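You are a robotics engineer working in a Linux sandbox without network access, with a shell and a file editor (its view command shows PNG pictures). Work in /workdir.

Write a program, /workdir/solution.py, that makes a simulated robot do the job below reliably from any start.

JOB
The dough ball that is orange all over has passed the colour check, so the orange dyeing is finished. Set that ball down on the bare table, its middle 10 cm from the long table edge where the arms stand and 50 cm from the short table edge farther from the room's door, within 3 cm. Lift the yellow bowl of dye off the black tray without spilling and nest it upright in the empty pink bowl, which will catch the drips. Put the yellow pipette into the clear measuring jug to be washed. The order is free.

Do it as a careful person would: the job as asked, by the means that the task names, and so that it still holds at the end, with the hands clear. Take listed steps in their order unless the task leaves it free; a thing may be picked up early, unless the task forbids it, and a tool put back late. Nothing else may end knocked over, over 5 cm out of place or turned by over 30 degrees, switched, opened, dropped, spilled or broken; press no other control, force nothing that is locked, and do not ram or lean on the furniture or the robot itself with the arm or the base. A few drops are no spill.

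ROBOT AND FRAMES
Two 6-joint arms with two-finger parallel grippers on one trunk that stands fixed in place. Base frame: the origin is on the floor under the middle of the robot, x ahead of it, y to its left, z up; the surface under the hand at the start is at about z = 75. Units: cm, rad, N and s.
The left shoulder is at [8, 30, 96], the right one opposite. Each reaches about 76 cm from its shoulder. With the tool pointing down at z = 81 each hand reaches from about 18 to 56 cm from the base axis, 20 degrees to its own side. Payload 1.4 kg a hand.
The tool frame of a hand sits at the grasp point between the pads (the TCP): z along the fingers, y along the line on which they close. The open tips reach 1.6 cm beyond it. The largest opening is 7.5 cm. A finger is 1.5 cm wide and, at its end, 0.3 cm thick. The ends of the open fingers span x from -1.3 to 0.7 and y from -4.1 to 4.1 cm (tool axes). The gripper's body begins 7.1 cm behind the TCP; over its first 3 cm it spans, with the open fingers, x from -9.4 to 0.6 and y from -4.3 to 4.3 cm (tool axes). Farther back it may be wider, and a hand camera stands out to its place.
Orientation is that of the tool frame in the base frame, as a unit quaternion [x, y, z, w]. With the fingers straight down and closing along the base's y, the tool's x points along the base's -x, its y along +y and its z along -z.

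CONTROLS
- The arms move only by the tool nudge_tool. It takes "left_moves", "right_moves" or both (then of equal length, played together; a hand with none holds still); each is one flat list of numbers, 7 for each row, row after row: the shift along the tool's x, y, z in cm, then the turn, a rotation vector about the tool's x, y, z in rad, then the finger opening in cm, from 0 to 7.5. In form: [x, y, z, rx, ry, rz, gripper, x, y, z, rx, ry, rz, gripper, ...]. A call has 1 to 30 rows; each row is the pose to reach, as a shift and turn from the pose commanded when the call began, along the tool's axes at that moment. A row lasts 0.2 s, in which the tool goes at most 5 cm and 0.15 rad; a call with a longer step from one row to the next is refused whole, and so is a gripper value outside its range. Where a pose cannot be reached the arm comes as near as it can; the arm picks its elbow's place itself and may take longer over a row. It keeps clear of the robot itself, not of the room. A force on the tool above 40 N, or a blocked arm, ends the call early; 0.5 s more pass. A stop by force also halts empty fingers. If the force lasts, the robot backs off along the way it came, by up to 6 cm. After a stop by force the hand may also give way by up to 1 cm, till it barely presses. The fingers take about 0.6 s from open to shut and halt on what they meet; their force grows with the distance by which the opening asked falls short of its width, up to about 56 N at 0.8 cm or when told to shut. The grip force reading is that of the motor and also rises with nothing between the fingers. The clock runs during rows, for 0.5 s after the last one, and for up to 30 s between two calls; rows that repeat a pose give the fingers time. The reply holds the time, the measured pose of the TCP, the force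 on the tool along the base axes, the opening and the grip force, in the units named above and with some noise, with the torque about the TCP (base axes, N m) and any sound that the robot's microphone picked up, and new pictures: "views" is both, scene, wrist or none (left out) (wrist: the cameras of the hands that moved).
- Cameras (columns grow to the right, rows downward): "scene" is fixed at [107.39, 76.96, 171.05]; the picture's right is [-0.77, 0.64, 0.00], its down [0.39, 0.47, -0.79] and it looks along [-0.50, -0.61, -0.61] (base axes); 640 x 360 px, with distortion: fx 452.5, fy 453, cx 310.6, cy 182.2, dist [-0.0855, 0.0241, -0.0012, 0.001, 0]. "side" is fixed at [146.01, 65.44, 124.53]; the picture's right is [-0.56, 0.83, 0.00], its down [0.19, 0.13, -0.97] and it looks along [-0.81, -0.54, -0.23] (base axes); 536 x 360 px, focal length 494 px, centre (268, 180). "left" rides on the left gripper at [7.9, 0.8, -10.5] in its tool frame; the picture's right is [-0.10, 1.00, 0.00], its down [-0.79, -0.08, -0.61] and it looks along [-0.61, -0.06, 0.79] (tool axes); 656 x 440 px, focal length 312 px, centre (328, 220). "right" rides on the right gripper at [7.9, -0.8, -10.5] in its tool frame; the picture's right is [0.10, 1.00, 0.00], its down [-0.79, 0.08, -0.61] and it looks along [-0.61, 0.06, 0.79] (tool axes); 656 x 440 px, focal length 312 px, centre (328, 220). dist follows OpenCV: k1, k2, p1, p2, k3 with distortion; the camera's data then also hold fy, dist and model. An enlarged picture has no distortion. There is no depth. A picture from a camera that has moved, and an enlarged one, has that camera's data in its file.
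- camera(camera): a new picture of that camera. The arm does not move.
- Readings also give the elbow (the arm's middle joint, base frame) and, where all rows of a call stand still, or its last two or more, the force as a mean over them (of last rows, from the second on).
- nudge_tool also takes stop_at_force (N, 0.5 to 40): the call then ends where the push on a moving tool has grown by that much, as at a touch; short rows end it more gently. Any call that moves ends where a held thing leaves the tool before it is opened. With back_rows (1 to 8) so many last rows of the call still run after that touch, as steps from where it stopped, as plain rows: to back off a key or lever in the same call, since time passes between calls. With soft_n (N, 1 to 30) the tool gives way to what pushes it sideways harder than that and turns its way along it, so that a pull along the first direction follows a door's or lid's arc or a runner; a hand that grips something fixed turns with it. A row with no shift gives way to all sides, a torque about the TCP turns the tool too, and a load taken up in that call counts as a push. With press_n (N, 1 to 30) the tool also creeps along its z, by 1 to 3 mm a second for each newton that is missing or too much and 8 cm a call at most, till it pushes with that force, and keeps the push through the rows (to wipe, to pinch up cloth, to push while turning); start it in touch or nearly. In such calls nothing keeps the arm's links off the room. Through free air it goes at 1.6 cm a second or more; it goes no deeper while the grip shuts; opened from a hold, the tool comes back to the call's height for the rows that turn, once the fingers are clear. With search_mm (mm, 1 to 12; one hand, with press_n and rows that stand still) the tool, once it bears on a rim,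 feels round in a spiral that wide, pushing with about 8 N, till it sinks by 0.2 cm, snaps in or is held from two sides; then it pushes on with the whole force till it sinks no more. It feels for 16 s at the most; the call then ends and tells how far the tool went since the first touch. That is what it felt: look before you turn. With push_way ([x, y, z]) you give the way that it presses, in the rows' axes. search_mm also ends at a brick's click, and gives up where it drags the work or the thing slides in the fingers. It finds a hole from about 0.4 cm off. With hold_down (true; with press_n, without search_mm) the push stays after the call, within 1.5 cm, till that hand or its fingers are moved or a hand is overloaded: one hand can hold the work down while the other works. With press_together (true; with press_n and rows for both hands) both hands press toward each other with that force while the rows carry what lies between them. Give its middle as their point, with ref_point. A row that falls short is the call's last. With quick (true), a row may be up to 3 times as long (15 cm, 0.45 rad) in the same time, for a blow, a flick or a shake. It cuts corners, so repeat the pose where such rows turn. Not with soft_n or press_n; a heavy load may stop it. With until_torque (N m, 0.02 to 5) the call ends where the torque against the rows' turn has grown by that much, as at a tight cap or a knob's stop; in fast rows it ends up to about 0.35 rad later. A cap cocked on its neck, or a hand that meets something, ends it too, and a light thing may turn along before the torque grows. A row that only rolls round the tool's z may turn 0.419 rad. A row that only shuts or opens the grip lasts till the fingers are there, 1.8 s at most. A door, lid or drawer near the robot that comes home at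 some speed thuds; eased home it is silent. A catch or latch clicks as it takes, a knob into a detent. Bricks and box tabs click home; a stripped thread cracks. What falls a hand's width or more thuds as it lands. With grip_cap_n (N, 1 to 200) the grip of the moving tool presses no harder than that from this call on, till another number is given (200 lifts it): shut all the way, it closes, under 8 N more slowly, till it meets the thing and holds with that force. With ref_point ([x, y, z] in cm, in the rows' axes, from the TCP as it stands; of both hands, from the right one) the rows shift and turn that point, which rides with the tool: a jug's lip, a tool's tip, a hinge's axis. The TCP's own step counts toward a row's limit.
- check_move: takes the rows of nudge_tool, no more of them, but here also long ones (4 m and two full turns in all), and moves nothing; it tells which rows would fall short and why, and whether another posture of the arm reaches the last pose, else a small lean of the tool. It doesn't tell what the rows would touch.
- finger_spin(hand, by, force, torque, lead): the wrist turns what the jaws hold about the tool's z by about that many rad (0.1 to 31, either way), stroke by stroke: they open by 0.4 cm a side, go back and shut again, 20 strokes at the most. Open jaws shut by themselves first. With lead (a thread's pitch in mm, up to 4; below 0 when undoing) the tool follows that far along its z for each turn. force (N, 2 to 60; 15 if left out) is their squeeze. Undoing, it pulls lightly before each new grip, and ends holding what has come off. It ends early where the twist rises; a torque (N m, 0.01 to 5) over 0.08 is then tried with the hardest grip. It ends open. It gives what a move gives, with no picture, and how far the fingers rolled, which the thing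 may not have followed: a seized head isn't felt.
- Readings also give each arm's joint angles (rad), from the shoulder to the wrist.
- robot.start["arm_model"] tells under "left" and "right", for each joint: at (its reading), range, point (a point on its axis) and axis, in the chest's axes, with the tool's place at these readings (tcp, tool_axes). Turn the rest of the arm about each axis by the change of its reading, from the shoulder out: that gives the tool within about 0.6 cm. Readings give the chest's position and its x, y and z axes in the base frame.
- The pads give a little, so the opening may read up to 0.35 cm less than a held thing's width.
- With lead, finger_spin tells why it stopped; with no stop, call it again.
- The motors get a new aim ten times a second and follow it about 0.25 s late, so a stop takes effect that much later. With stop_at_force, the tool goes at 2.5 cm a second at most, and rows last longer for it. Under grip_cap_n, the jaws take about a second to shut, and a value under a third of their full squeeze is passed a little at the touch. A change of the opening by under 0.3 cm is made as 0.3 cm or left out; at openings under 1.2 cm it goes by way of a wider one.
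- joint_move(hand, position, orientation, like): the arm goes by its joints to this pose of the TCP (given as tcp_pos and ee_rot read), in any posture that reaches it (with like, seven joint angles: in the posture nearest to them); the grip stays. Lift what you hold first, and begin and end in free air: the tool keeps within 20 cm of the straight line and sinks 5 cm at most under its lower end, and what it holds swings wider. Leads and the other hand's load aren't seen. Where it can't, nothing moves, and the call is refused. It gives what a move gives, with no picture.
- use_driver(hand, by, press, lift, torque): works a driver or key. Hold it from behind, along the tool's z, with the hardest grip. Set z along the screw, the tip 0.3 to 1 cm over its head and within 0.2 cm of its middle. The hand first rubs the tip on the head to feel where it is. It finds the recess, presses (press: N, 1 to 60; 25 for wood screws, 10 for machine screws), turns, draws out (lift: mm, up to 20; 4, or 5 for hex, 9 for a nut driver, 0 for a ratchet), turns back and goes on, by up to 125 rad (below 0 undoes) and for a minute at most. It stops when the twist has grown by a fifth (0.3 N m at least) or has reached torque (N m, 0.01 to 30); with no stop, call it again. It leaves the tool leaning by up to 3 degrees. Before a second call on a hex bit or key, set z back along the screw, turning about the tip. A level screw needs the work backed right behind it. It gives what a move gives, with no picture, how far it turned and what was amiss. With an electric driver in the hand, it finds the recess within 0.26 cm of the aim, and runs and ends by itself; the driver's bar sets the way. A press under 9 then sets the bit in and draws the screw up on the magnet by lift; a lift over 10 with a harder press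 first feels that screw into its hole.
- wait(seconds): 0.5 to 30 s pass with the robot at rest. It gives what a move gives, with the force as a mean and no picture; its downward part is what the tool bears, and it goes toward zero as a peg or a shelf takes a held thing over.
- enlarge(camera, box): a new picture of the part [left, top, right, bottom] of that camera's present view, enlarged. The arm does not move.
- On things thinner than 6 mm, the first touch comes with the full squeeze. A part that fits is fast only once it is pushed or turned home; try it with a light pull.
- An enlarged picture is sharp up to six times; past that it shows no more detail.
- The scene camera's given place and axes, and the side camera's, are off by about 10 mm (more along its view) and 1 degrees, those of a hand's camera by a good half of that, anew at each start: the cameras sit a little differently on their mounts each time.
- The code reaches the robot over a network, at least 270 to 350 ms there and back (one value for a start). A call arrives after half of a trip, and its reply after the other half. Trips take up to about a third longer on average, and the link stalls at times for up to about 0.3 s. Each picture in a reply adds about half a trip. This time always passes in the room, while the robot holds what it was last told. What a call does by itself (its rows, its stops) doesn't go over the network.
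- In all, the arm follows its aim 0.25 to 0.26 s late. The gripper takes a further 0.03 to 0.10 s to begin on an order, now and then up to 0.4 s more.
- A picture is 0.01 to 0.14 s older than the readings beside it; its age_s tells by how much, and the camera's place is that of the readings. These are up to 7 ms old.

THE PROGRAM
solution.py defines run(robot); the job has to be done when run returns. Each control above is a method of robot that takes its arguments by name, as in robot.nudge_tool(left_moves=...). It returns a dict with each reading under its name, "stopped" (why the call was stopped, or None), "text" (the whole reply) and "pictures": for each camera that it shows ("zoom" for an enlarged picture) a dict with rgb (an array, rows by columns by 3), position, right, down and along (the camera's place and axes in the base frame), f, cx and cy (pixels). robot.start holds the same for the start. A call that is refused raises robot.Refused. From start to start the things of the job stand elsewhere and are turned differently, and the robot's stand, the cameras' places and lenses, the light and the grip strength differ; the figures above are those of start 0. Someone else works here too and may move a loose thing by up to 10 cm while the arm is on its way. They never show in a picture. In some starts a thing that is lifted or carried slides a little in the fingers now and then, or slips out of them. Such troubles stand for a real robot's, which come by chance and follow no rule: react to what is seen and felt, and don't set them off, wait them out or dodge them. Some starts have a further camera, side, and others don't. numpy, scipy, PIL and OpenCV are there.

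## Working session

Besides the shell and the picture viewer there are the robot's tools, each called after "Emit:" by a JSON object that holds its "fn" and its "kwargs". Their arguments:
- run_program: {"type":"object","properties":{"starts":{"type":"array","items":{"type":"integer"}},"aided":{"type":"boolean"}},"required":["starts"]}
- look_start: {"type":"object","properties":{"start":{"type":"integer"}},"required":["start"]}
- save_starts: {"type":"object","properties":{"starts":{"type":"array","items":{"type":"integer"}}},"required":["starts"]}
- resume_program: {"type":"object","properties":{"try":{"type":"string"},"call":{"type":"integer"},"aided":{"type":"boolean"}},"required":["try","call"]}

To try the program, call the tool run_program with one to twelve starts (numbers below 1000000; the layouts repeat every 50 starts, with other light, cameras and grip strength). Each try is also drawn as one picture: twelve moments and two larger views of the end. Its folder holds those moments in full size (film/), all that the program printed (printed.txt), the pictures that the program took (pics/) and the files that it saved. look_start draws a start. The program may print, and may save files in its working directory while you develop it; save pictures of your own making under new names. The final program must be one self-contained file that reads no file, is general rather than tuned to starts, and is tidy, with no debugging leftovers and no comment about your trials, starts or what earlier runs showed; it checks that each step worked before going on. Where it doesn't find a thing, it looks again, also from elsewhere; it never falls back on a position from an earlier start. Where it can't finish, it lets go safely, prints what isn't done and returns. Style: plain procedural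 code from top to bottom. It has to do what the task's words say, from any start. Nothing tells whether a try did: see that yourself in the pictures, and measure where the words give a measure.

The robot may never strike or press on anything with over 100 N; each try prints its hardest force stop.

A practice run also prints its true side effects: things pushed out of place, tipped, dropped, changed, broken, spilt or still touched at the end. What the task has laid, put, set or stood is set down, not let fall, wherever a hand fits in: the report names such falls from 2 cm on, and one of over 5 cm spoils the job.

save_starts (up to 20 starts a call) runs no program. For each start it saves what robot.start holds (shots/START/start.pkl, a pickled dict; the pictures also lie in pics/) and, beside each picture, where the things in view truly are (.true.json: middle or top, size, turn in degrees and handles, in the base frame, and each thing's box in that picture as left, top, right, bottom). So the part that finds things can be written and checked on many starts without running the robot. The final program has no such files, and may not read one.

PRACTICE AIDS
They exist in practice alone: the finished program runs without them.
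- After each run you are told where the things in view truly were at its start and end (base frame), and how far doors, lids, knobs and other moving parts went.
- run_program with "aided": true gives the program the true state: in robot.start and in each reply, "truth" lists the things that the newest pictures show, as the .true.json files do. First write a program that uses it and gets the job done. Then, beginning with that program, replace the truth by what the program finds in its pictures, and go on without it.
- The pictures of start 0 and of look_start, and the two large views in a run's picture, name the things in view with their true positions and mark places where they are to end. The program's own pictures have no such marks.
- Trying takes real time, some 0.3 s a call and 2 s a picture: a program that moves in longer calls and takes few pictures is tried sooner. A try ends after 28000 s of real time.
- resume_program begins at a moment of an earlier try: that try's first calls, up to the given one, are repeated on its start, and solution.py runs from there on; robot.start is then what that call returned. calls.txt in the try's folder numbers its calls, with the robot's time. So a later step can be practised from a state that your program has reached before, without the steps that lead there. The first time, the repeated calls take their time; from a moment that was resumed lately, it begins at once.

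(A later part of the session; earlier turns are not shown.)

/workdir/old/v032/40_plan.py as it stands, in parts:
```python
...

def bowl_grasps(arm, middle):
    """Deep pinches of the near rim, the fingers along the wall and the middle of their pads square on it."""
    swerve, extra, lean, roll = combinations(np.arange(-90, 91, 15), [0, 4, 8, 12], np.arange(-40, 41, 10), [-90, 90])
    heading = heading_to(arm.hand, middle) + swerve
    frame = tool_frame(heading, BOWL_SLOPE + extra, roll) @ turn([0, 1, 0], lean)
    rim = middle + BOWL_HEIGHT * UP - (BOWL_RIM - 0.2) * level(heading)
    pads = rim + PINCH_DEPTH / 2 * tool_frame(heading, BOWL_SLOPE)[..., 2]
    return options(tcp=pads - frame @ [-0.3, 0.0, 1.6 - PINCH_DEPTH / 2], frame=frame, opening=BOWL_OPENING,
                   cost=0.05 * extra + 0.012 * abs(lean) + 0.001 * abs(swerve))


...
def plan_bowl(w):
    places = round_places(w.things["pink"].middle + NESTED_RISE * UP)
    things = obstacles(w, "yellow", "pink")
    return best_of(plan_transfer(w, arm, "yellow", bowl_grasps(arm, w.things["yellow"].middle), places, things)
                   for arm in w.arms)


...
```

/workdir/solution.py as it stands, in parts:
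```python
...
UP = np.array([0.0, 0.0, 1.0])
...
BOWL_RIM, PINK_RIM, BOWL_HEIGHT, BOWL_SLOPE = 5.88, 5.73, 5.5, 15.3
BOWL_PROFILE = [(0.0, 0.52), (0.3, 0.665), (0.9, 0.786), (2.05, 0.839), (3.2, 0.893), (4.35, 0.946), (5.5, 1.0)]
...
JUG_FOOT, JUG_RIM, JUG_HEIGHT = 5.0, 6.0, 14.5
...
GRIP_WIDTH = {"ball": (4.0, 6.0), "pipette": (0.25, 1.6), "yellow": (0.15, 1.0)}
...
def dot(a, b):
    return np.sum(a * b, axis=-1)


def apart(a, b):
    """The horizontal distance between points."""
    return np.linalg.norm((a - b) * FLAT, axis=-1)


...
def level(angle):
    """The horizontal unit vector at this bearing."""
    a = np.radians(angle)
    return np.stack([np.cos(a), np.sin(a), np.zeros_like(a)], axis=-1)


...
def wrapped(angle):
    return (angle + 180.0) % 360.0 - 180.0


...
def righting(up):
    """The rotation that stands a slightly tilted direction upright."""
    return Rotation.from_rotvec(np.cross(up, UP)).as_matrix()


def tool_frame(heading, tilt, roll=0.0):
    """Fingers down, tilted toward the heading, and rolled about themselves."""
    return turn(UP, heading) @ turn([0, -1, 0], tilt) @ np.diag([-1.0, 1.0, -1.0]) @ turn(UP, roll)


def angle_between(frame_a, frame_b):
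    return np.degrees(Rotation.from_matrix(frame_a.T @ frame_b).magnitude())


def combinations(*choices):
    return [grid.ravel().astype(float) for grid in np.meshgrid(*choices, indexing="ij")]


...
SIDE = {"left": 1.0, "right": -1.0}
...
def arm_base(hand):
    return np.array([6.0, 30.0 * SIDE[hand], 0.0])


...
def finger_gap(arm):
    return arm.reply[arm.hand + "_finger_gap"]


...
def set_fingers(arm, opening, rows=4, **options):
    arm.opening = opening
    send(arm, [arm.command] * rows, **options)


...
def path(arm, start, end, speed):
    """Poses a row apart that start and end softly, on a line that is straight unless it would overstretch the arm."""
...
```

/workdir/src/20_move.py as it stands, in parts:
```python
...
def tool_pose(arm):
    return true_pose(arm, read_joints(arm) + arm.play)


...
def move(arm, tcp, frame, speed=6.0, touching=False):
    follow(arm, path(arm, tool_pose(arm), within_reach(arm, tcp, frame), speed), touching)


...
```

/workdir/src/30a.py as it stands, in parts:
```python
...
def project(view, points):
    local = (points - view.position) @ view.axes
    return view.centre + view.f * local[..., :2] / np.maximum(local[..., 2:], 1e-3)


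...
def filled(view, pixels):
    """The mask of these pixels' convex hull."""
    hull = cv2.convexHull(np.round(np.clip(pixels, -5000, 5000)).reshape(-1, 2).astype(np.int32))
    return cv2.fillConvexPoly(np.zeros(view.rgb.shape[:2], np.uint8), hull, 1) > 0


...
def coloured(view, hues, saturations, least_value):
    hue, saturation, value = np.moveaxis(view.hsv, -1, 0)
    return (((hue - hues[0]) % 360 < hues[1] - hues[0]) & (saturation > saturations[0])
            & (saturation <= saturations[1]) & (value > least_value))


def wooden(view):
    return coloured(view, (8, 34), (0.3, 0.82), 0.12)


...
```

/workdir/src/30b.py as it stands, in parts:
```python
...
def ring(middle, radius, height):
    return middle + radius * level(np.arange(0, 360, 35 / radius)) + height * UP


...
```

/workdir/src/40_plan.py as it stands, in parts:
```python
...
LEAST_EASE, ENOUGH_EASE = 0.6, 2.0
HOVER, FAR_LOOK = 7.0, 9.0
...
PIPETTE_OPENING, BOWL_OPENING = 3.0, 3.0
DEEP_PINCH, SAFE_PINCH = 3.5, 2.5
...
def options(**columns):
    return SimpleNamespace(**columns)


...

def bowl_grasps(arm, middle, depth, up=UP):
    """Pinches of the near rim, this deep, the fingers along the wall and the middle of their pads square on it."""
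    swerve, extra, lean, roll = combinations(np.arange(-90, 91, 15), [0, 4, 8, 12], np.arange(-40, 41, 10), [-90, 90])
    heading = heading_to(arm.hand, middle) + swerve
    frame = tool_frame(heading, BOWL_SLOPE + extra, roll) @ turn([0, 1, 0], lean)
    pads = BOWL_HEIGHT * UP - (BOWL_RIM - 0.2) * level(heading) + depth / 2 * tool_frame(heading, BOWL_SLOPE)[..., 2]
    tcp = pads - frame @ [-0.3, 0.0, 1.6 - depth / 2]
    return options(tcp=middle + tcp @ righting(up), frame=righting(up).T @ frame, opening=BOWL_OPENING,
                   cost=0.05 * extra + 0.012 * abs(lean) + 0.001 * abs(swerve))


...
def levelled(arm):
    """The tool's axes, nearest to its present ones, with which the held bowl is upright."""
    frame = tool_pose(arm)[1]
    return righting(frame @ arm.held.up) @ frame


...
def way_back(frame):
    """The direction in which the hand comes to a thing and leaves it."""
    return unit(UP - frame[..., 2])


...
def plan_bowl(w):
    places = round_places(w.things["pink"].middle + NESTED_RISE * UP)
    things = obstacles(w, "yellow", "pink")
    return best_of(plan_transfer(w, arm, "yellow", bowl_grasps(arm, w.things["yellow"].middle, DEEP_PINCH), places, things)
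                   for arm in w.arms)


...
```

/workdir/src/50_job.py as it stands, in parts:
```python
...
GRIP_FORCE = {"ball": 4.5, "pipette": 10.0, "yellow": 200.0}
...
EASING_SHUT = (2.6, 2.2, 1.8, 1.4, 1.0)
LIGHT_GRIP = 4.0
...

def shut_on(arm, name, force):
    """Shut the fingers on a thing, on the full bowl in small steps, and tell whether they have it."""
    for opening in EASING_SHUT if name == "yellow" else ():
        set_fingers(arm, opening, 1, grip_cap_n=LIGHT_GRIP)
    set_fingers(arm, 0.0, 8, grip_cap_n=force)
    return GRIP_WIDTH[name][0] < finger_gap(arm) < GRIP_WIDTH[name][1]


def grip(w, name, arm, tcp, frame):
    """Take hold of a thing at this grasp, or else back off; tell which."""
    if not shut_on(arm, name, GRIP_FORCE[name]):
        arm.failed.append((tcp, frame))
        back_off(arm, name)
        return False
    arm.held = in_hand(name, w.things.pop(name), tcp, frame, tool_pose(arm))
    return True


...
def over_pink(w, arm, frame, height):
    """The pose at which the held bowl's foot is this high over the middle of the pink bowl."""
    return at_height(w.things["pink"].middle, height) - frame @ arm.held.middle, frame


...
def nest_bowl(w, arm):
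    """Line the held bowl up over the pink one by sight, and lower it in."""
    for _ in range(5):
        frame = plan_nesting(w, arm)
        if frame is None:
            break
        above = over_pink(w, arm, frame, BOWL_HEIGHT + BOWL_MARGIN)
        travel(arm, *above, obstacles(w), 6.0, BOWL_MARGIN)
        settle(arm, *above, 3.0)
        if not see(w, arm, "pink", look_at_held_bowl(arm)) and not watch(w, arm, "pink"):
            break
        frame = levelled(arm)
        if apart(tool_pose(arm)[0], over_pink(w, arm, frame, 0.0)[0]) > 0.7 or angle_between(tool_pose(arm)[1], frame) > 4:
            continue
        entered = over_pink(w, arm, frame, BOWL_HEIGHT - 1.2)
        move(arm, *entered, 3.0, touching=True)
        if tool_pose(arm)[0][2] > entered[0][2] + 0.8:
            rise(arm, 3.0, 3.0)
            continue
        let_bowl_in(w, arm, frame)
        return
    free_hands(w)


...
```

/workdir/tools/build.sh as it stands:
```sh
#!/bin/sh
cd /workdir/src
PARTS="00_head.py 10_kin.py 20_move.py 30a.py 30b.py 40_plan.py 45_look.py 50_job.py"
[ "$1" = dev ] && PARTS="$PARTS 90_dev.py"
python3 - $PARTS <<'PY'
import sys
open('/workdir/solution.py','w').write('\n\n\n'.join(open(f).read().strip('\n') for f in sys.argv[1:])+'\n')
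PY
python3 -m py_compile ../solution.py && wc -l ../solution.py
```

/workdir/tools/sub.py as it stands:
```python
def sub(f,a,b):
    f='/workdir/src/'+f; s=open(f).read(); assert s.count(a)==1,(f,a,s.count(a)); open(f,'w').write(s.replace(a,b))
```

```bash
cd /workdir && python3 - <<'EOF'
import sys; sys.path.insert(0,'tools')
from sub import sub
sub('40_plan.py','''def bowl_grasps(arm, middle, depth, up=UP):
    """Pinches of the near rim, this deep, the fingers along the wall and the middle of their pads square on it."""''','''def bowl_grasps(arm, middle):
    """Deep pinches of the near rim, the fingers along the wall and the middle of their pads square on it."""''')
sub('40_plan.py','''    pads = BOWL_HEIGHT * UP - (BOWL_RIM - 0.2) * level(heading) + depth / 2 * tool_frame(heading, BOWL_SLOPE)[..., 2]
    tcp = pads - frame @ [-0.3, 0.0, 1.6 - depth / 2]
    return options(tcp=middle + tcp @ righting(up), frame=righting(up).T @ frame, opening=BOWL_OPENING,
''','''    rim = middle + BOWL_HEIGHT * UP - (BOWL_RIM - 0.2) * level(heading)
    pads = rim + DEEP_PINCH / 2 * tool_frame(heading, BOWL_SLOPE)[..., 2]
    return options(tcp=pads - frame @ [-0.3, 0.0, 1.6 - DEEP_PINCH / 2], frame=frame, opening=BOWL_OPENING,
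''')
sub('40_plan.py','''bowl_grasps(arm, w.things["yellow"].middle, DEEP_PINCH), places, things)''','''bowl_grasps(arm, w.things["yellow"].middle), places, things)''')
sub('50_job.py','''def shut_on(arm, name, force):
    """Shut the fingers on a thing, on the full bowl in small steps, and tell whether they have it."""
    for opening in EASING_SHUT if name == "yellow" else ():
        set_fingers(arm, opening, 1, grip_cap_n=LIGHT_GRIP)
    set_fingers(arm, 0.0, 8, grip_cap_n=force)
    return GRIP_WIDTH[name][0] < finger_gap(arm) < GRIP_WIDTH[name][1]


def grip(w, name, arm, tcp, frame):
    """Take hold of a thing at this grasp, or else back off; tell which."""
    if not shut_on(arm, name, GRIP_FORCE[name]):
''','''def grip(w, name, arm, tcp, frame):
    """Shut the fingers on a thing, on the full bowl in small steps; if they miss it, back off. Tell whether they have it."""
    for opening in EASING_SHUT if name == "yellow" else ():
        set_fingers(arm, opening, 1, grip_cap_n=LIGHT_GRIP)
    set_fingers(arm, 0.0, 8, grip_cap_n=GRIP_FORCE[name])
    if not GRIP_WIDTH[name][0] < finger_gap(arm) < GRIP_WIDTH[name][1]:
''')
EOF
tools/build.sh final && python3 - <<'EOF'
import ast,re
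s=open('/workdir/solution.py').read(); t=ast.parse(s)
names=[n.name for n in t.body if isinstance(n,(ast.FunctionDef,ast.ClassDef))]
for n in t.body:
    if isinstance(n,ast.Assign):
        for x in ast.walk(n.targets[0]):
            if isinstance(x,ast.Name): names.append(x.id)
    if isinstance(n,(ast.Import,ast.ImportFrom)): names+=[a.asname or a.name for a in n.names]
loads=[x.id for x in ast.walk(t) if isinstance(x,ast.Name) and isinstance(x.ctx,ast.Load)]
print('unused',[n for n in names if n not in loads])
import builtins
for f in [n for n in t.body if isinstance(n,ast.FunctionDef)]:
    st={x.id for x in ast.walk(f) if isinstance(x,ast.Name) and isinstance(x.ctx,ast.Store)}|{x.arg for x in ast.walk(f) if isinstance(x,ast.arg)}|{x.name for x in ast.walk(f) if isinstance(x,(ast.FunctionDef,ast.ExceptHandler)) and x is not f}
    ld={x.id for x in ast.walk(f) if isinstance(x,ast.Name) and isinstance(x.ctx,ast.Load)}
    u=st-ld-{'_'}; m=ld-st-set(names)-set(dir(builtins))
    if u or m: print(f.name,'unused',u,'missing',m)
print('long',[(i+1,len(l)) for i,l in enumerate(s.split('\n')) if len(l)>125])
print([l for l in s.split('\n') if '#' in l])
EOF
sed -i 's/g = bowl_grasps(arm, at_height(w.things\[.yellow.\].middle, NESTED_RISE), 1.35)/globals()["DEEP_PINCH"] = 1.35; g = bowl_grasps(arm, at_height(w.things["yellow"].middle, NESTED_RISE)); globals()["DEEP_PINCH"] = 3.5/' exps/multi.py
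```

```text
1556 ../solution.py
unused ['run']
long [(660, 130), (749, 127), (762, 139), (832, 132), (890, 132), (953, 126), (1017, 138), (1032, 131)]
['# ---------------------------------------------------------------- geometry', '# ---------------------------------------------------------------- the arms', '# ---------------------------------------------------------------- moving', '# ---------------------------------------------------------------- the hand cameras', '# ---------------------------------------------------------------- finding things', '# ---------------------------------------------------------------- planning', '# ---------------------------------------------------------------- looking around', '# ---------------------------------------------------------------- taking and setting down', '# ---------------------------------------------------------------- the pipette', '# ---------------------------------------------------------------- the ball', '# ---------------------------------------------------------------- the bowl', '# ---------------------------------------------------------------- the job']
```

```bash
cd /workdir && awk 'length>120{print NR": "length": "$0}' solution.py
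```

```text
260: 122:     arm.robot.joint_move(hand=arm.hand, position=tcp.tolist(), orientation=Rotation.from_matrix(frame).as_quat().tolist(),
547: 124:     detail = np.clip(128 + 35 * detail / np.sqrt(cv2.GaussianBlur(detail ** 2, (0, 0), 12) + 1e-4), 0, 255).astype(np.uint8)
561: 122:     pairs = [(two[0].queryIdx, two[0].trainIdx) for two in cv2.BFMatcher().knnMatch(a.descriptors, b.descriptors, 2, near)
620: 125:     wood = np.nansum([sample(view, np.where(view.hidden, np.nan, wooden(view) - 0.5), strip) for view in views], axis=(0, 2))
652: 124:     return thing.middle + np.vstack([ring(0.0, share * rim, height) for height, share in BOWL_PROFILE]) @ righting(thing.up)
660: 130:         return coloured(view, (20, 46), (0.55, 1.1), 0.0) & (chroma > 0.13) & ((hue - 22) / 10 + (saturation - 0.62) / 0.25 > 0.9)
749: 127:             score -= 0.01 * apart(middles, last.middle).clip(0, 2) + 0.02 * (abs(wrapped(heading + swing - last.heading)) > 90)
762: 139:             found.append(best_near(fit.middle, fit.heading, np.arange(-1, 1.1, 0.2), np.arange(-0.3, 0.31, 0.06), np.arange(-3, 3.1, 0.6)))
797: 123:     inside = filled(view, project(view, np.vstack([ring(jug.middle, JUG_FOOT, 0), ring(jug.middle, JUG_RIM, JUG_HEIGHT)])))
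832: 132:     return thing if thing and min(apart(thing.middle, arm_base(hand)) for hand in SIDE) < 80 and abs(thing.middle[1]) < 62 else None
890: 132:     return w.table.corner + inward[:, None] * w.table.inward + (along - dot(w.table.corner, w.table.along))[:, None] * w.table.along
953: 126:     poses = [(grasps.tcp + way, grasps.frame) for way in (0.0, HOVER / 2 * UP, HOVER * UP, FAR_LOOK * way_back(grasps.frame))]
1007: 121:     """Where the shut fingertips meet the high rim of the bowl that leans in the pink one, and where that rim belongs."""
1009: 125:     flip, swerve, tilt, lean = combinations([0, 180], np.arange(-40, 41, 20), np.arange(-20, 21, 10), np.arange(-30, 31, 10))
1017: 138:     return SimpleNamespace(arm=arm, raised=raised[i], seated=seated[i], frame=frame[i], score=score[i]) if ease[i] >= LEAST_EASE else None
1032: 131:     swerve, tilt, ahead, short = combinations(np.arange(-20, 21, 10), np.arange(25, 76, 5), np.arange(-4, 3.1), [0, 0.7, 1.4, 2.5])
1218: 125:     """Shut the fingers on a thing, on the full bowl in small steps; if they miss it, back off. Tell whether they have it."""
1415: 122:     move(arm, tcp - 0.3 * UP + unloading[:3], Rotation.from_rotvec(unloading[3:]).as_matrix() @ frame, 1.5, touching=True)
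1434: 123:         if apart(tool_pose(arm)[0], over_pink(w, arm, frame, 0.0)[0]) > 0.7 or angle_between(tool_pose(arm)[1], frame) > 4:
```

```bash
cd /workdir && python3 - <<'EOF'
import sys; sys.path.insert(0,'tools')
from sub import sub
sub('20_move.py','''    arm.robot.joint_move(hand=arm.hand, position=tcp.tolist(), orientation=Rotation.from_matrix(frame).as_quat().tolist(),
                         like=arm.reply[arm.hand + "_joint angles"])''','''    arm.robot.joint_move(hand=arm.hand, like=arm.reply[arm.hand + "_joint angles"],
                         position=tcp.tolist(), orientation=Rotation.from_matrix(frame).as_quat().tolist())''')
sub('30a.py','''    detail = np.clip(128 + 35 * detail / np.sqrt(cv2.GaussianBlur(detail ** 2, (0, 0), 12) + 1e-4), 0, 255).astype(np.uint8)''','''    contrast = np.sqrt(cv2.GaussianBlur(detail ** 2, (0, 0), 12) + 1e-4)
    detail = np.clip(128 + 35 * detail / contrast, 0, 255).astype(np.uint8)''')
sub('30a.py','''    pairs = [(two[0].queryIdx, two[0].trainIdx) for two in cv2.BFMatcher().knnMatch(a.descriptors, b.descriptors, 2, near)
''','''    pairs = [(two[0].queryIdx, two[0].trainIdx)
             for two in cv2.BFMatcher().knnMatch(a.descriptors, b.descriptors, 2, near)
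''')
sub('30a.py','''np.nan, wooden(view) - 0.5), strip) for view in views], axis=(0, 2))''','''np.nan, wooden(view) - 0.5), strip)
                      for view in views], axis=(0, 2))''')
sub('30b.py','''    return thing.middle + np.vstack([ring(0.0, share * rim, height) for height, share in BOWL_PROFILE]) @ righting(thing.up)''','''    wall = np.vstack([ring(0.0, share * rim, height) for height, share in BOWL_PROFILE])
    return thing.middle + wall @ righting(thing.up)''')
sub('30b.py','''        return coloured(view, (20, 46), (0.55, 1.1), 0.0) & (chroma > 0.13) & ((hue - 22) / 10 + (saturation - 0.62) / 0.25 > 0.9)''','''        unlike_wood = (hue - 22) / 10 + (saturation - 0.62) / 0.25 > 0.9
        return coloured(view, (20, 46), (0.55, 1.1), 0.0) & (chroma > 0.13) & unlike_wood''')
sub('30b.py','''            score -= 0.01 * apart(middles, last.middle).clip(0, 2) + 0.02 * (abs(wrapped(heading + swing - last.heading)) > 90)''','''            turned_round = abs(wrapped(heading + swing - last.heading)) > 90
            score -= 0.01 * apart(middles, last.middle).clip(0, 2) + 0.02 * turned_round''')
sub('30b.py','''fit.heading, np.arange(-1, 1.1, 0.2), np.arange(-0.3, 0.31, 0.06), np.arange(-3, 3.1, 0.6)))''','''fit.heading, np.arange(-1, 1.1, 0.2),
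                                   np.arange(-0.3, 0.31, 0.06), np.arange(-3, 3.1, 0.6)))''')
sub('30b.py','''    inside = filled(view, project(view, np.vstack([ring(jug.middle, JUG_FOOT, 0), ring(jug.middle, JUG_RIM, JUG_HEIGHT)])))''','''    rims = np.vstack([ring(jug.middle, JUG_FOOT, 0), ring(jug.middle, JUG_RIM, JUG_HEIGHT)])
    inside = filled(view, project(view, rims))''')
sub('30b.py','''    return thing if thing and min(apart(thing.middle, arm_base(hand)) for hand in SIDE) < 80 and abs(thing.middle[1]) < 62 else None''','''    return thing if thing and before_robot(thing.middle) else None


def before_robot(point):
    return min(apart(point, arm_base(hand)) for hand in SIDE) < 80 and abs(point[1]) < 62''')
sub('40_plan.py','''    return w.table.corner + inward[:, None] * w.table.inward + (along - dot(w.table.corner, w.table.along))[:, None] * w.table.along''','''    along -= dot(w.table.corner, w.table.along)
    return w.table.corner + inward[:, None] * w.table.inward + along[:, None] * w.table.along''')
sub('40_plan.py','''    poses = [(grasps.tcp + way, grasps.frame) for way in (0.0, HOVER / 2 * UP, HOVER * UP, FAR_LOOK * way_back(grasps.frame))]''','''    ways = (0.0, HOVER / 2 * UP, HOVER * UP, FAR_LOOK * way_back(grasps.frame))
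    poses = [(grasps.tcp + way, grasps.frame) for way in ways]''')
sub('40_plan.py','''"""Where the shut fingertips meet the high rim of the bowl that leans in the pink one, and where that rim belongs."""''','''"""Where the shut fingertips meet the high rim of the leaning bowl, and where that rim belongs; or None."""''')
sub('40_plan.py','''combinations([0, 180], np.arange(-40, 41, 20), np.arange(-20, 21, 10), np.arange(-30, 31, 10))''','''combinations([0, 180], np.arange(-40, 41, 20),
                                            np.arange(-20, 21, 10), np.arange(-30, 31, 10))''')
sub('40_plan.py','''    return SimpleNamespace(arm=arm, raised=raised[i], seated=seated[i], frame=frame[i], score=score[i]) if ease[i] >= LEAST_EASE else None''','''    plan = SimpleNamespace(arm=arm, raised=raised[i], seated=seated[i], frame=frame[i], score=score[i])
    return plan if ease[i] >= LEAST_EASE else None''')
sub('40_plan.py','''np.arange(25, 76, 5), np.arange(-4, 3.1), [0, 0.7, 1.4, 2.5])''','''np.arange(25, 76, 5),
                                              np.arange(-4, 3.1), [0, 0.7, 1.4, 2.5])''')
sub('50_job.py','''"""Shut the fingers on a thing, on the full bowl in small steps; if they miss it, back off. Tell whether they have it."""''','''"""Shut the fingers on a thing, on the full bowl in small steps, or back off if they miss it; tell which."""''')
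sub('50_job.py','''    move(arm, tcp - 0.3 * UP + unloading[:3], Rotation.from_rotvec(unloading[3:]).as_matrix() @ frame, 1.5, touching=True)''','''    frame = Rotation.from_rotvec(unloading[3:]).as_matrix() @ frame
    move(arm, tcp - 0.3 * UP + unloading[:3], frame, 1.5, touching=True)''')
sub('50_job.py','''        frame = levelled(arm)
        if apart(tool_pose(arm)[0], over_pink(w, arm, frame, 0.0)[0]) > 0.7 or angle_between(tool_pose(arm)[1], frame) > 4:''','''        (tcp, axes), frame = tool_pose(arm), levelled(arm)
        if apart(tcp, over_pink(w, arm, frame, 0.0)[0]) > 0.7 or angle_between(axes, frame) > 4:''')
EOF
tools/build.sh final; awk 'length>120{print NR": "length": "$0}' solution.py; tools/build.sh dev
```

```text
1574 ../solution.py
1667 ../solution.py
```

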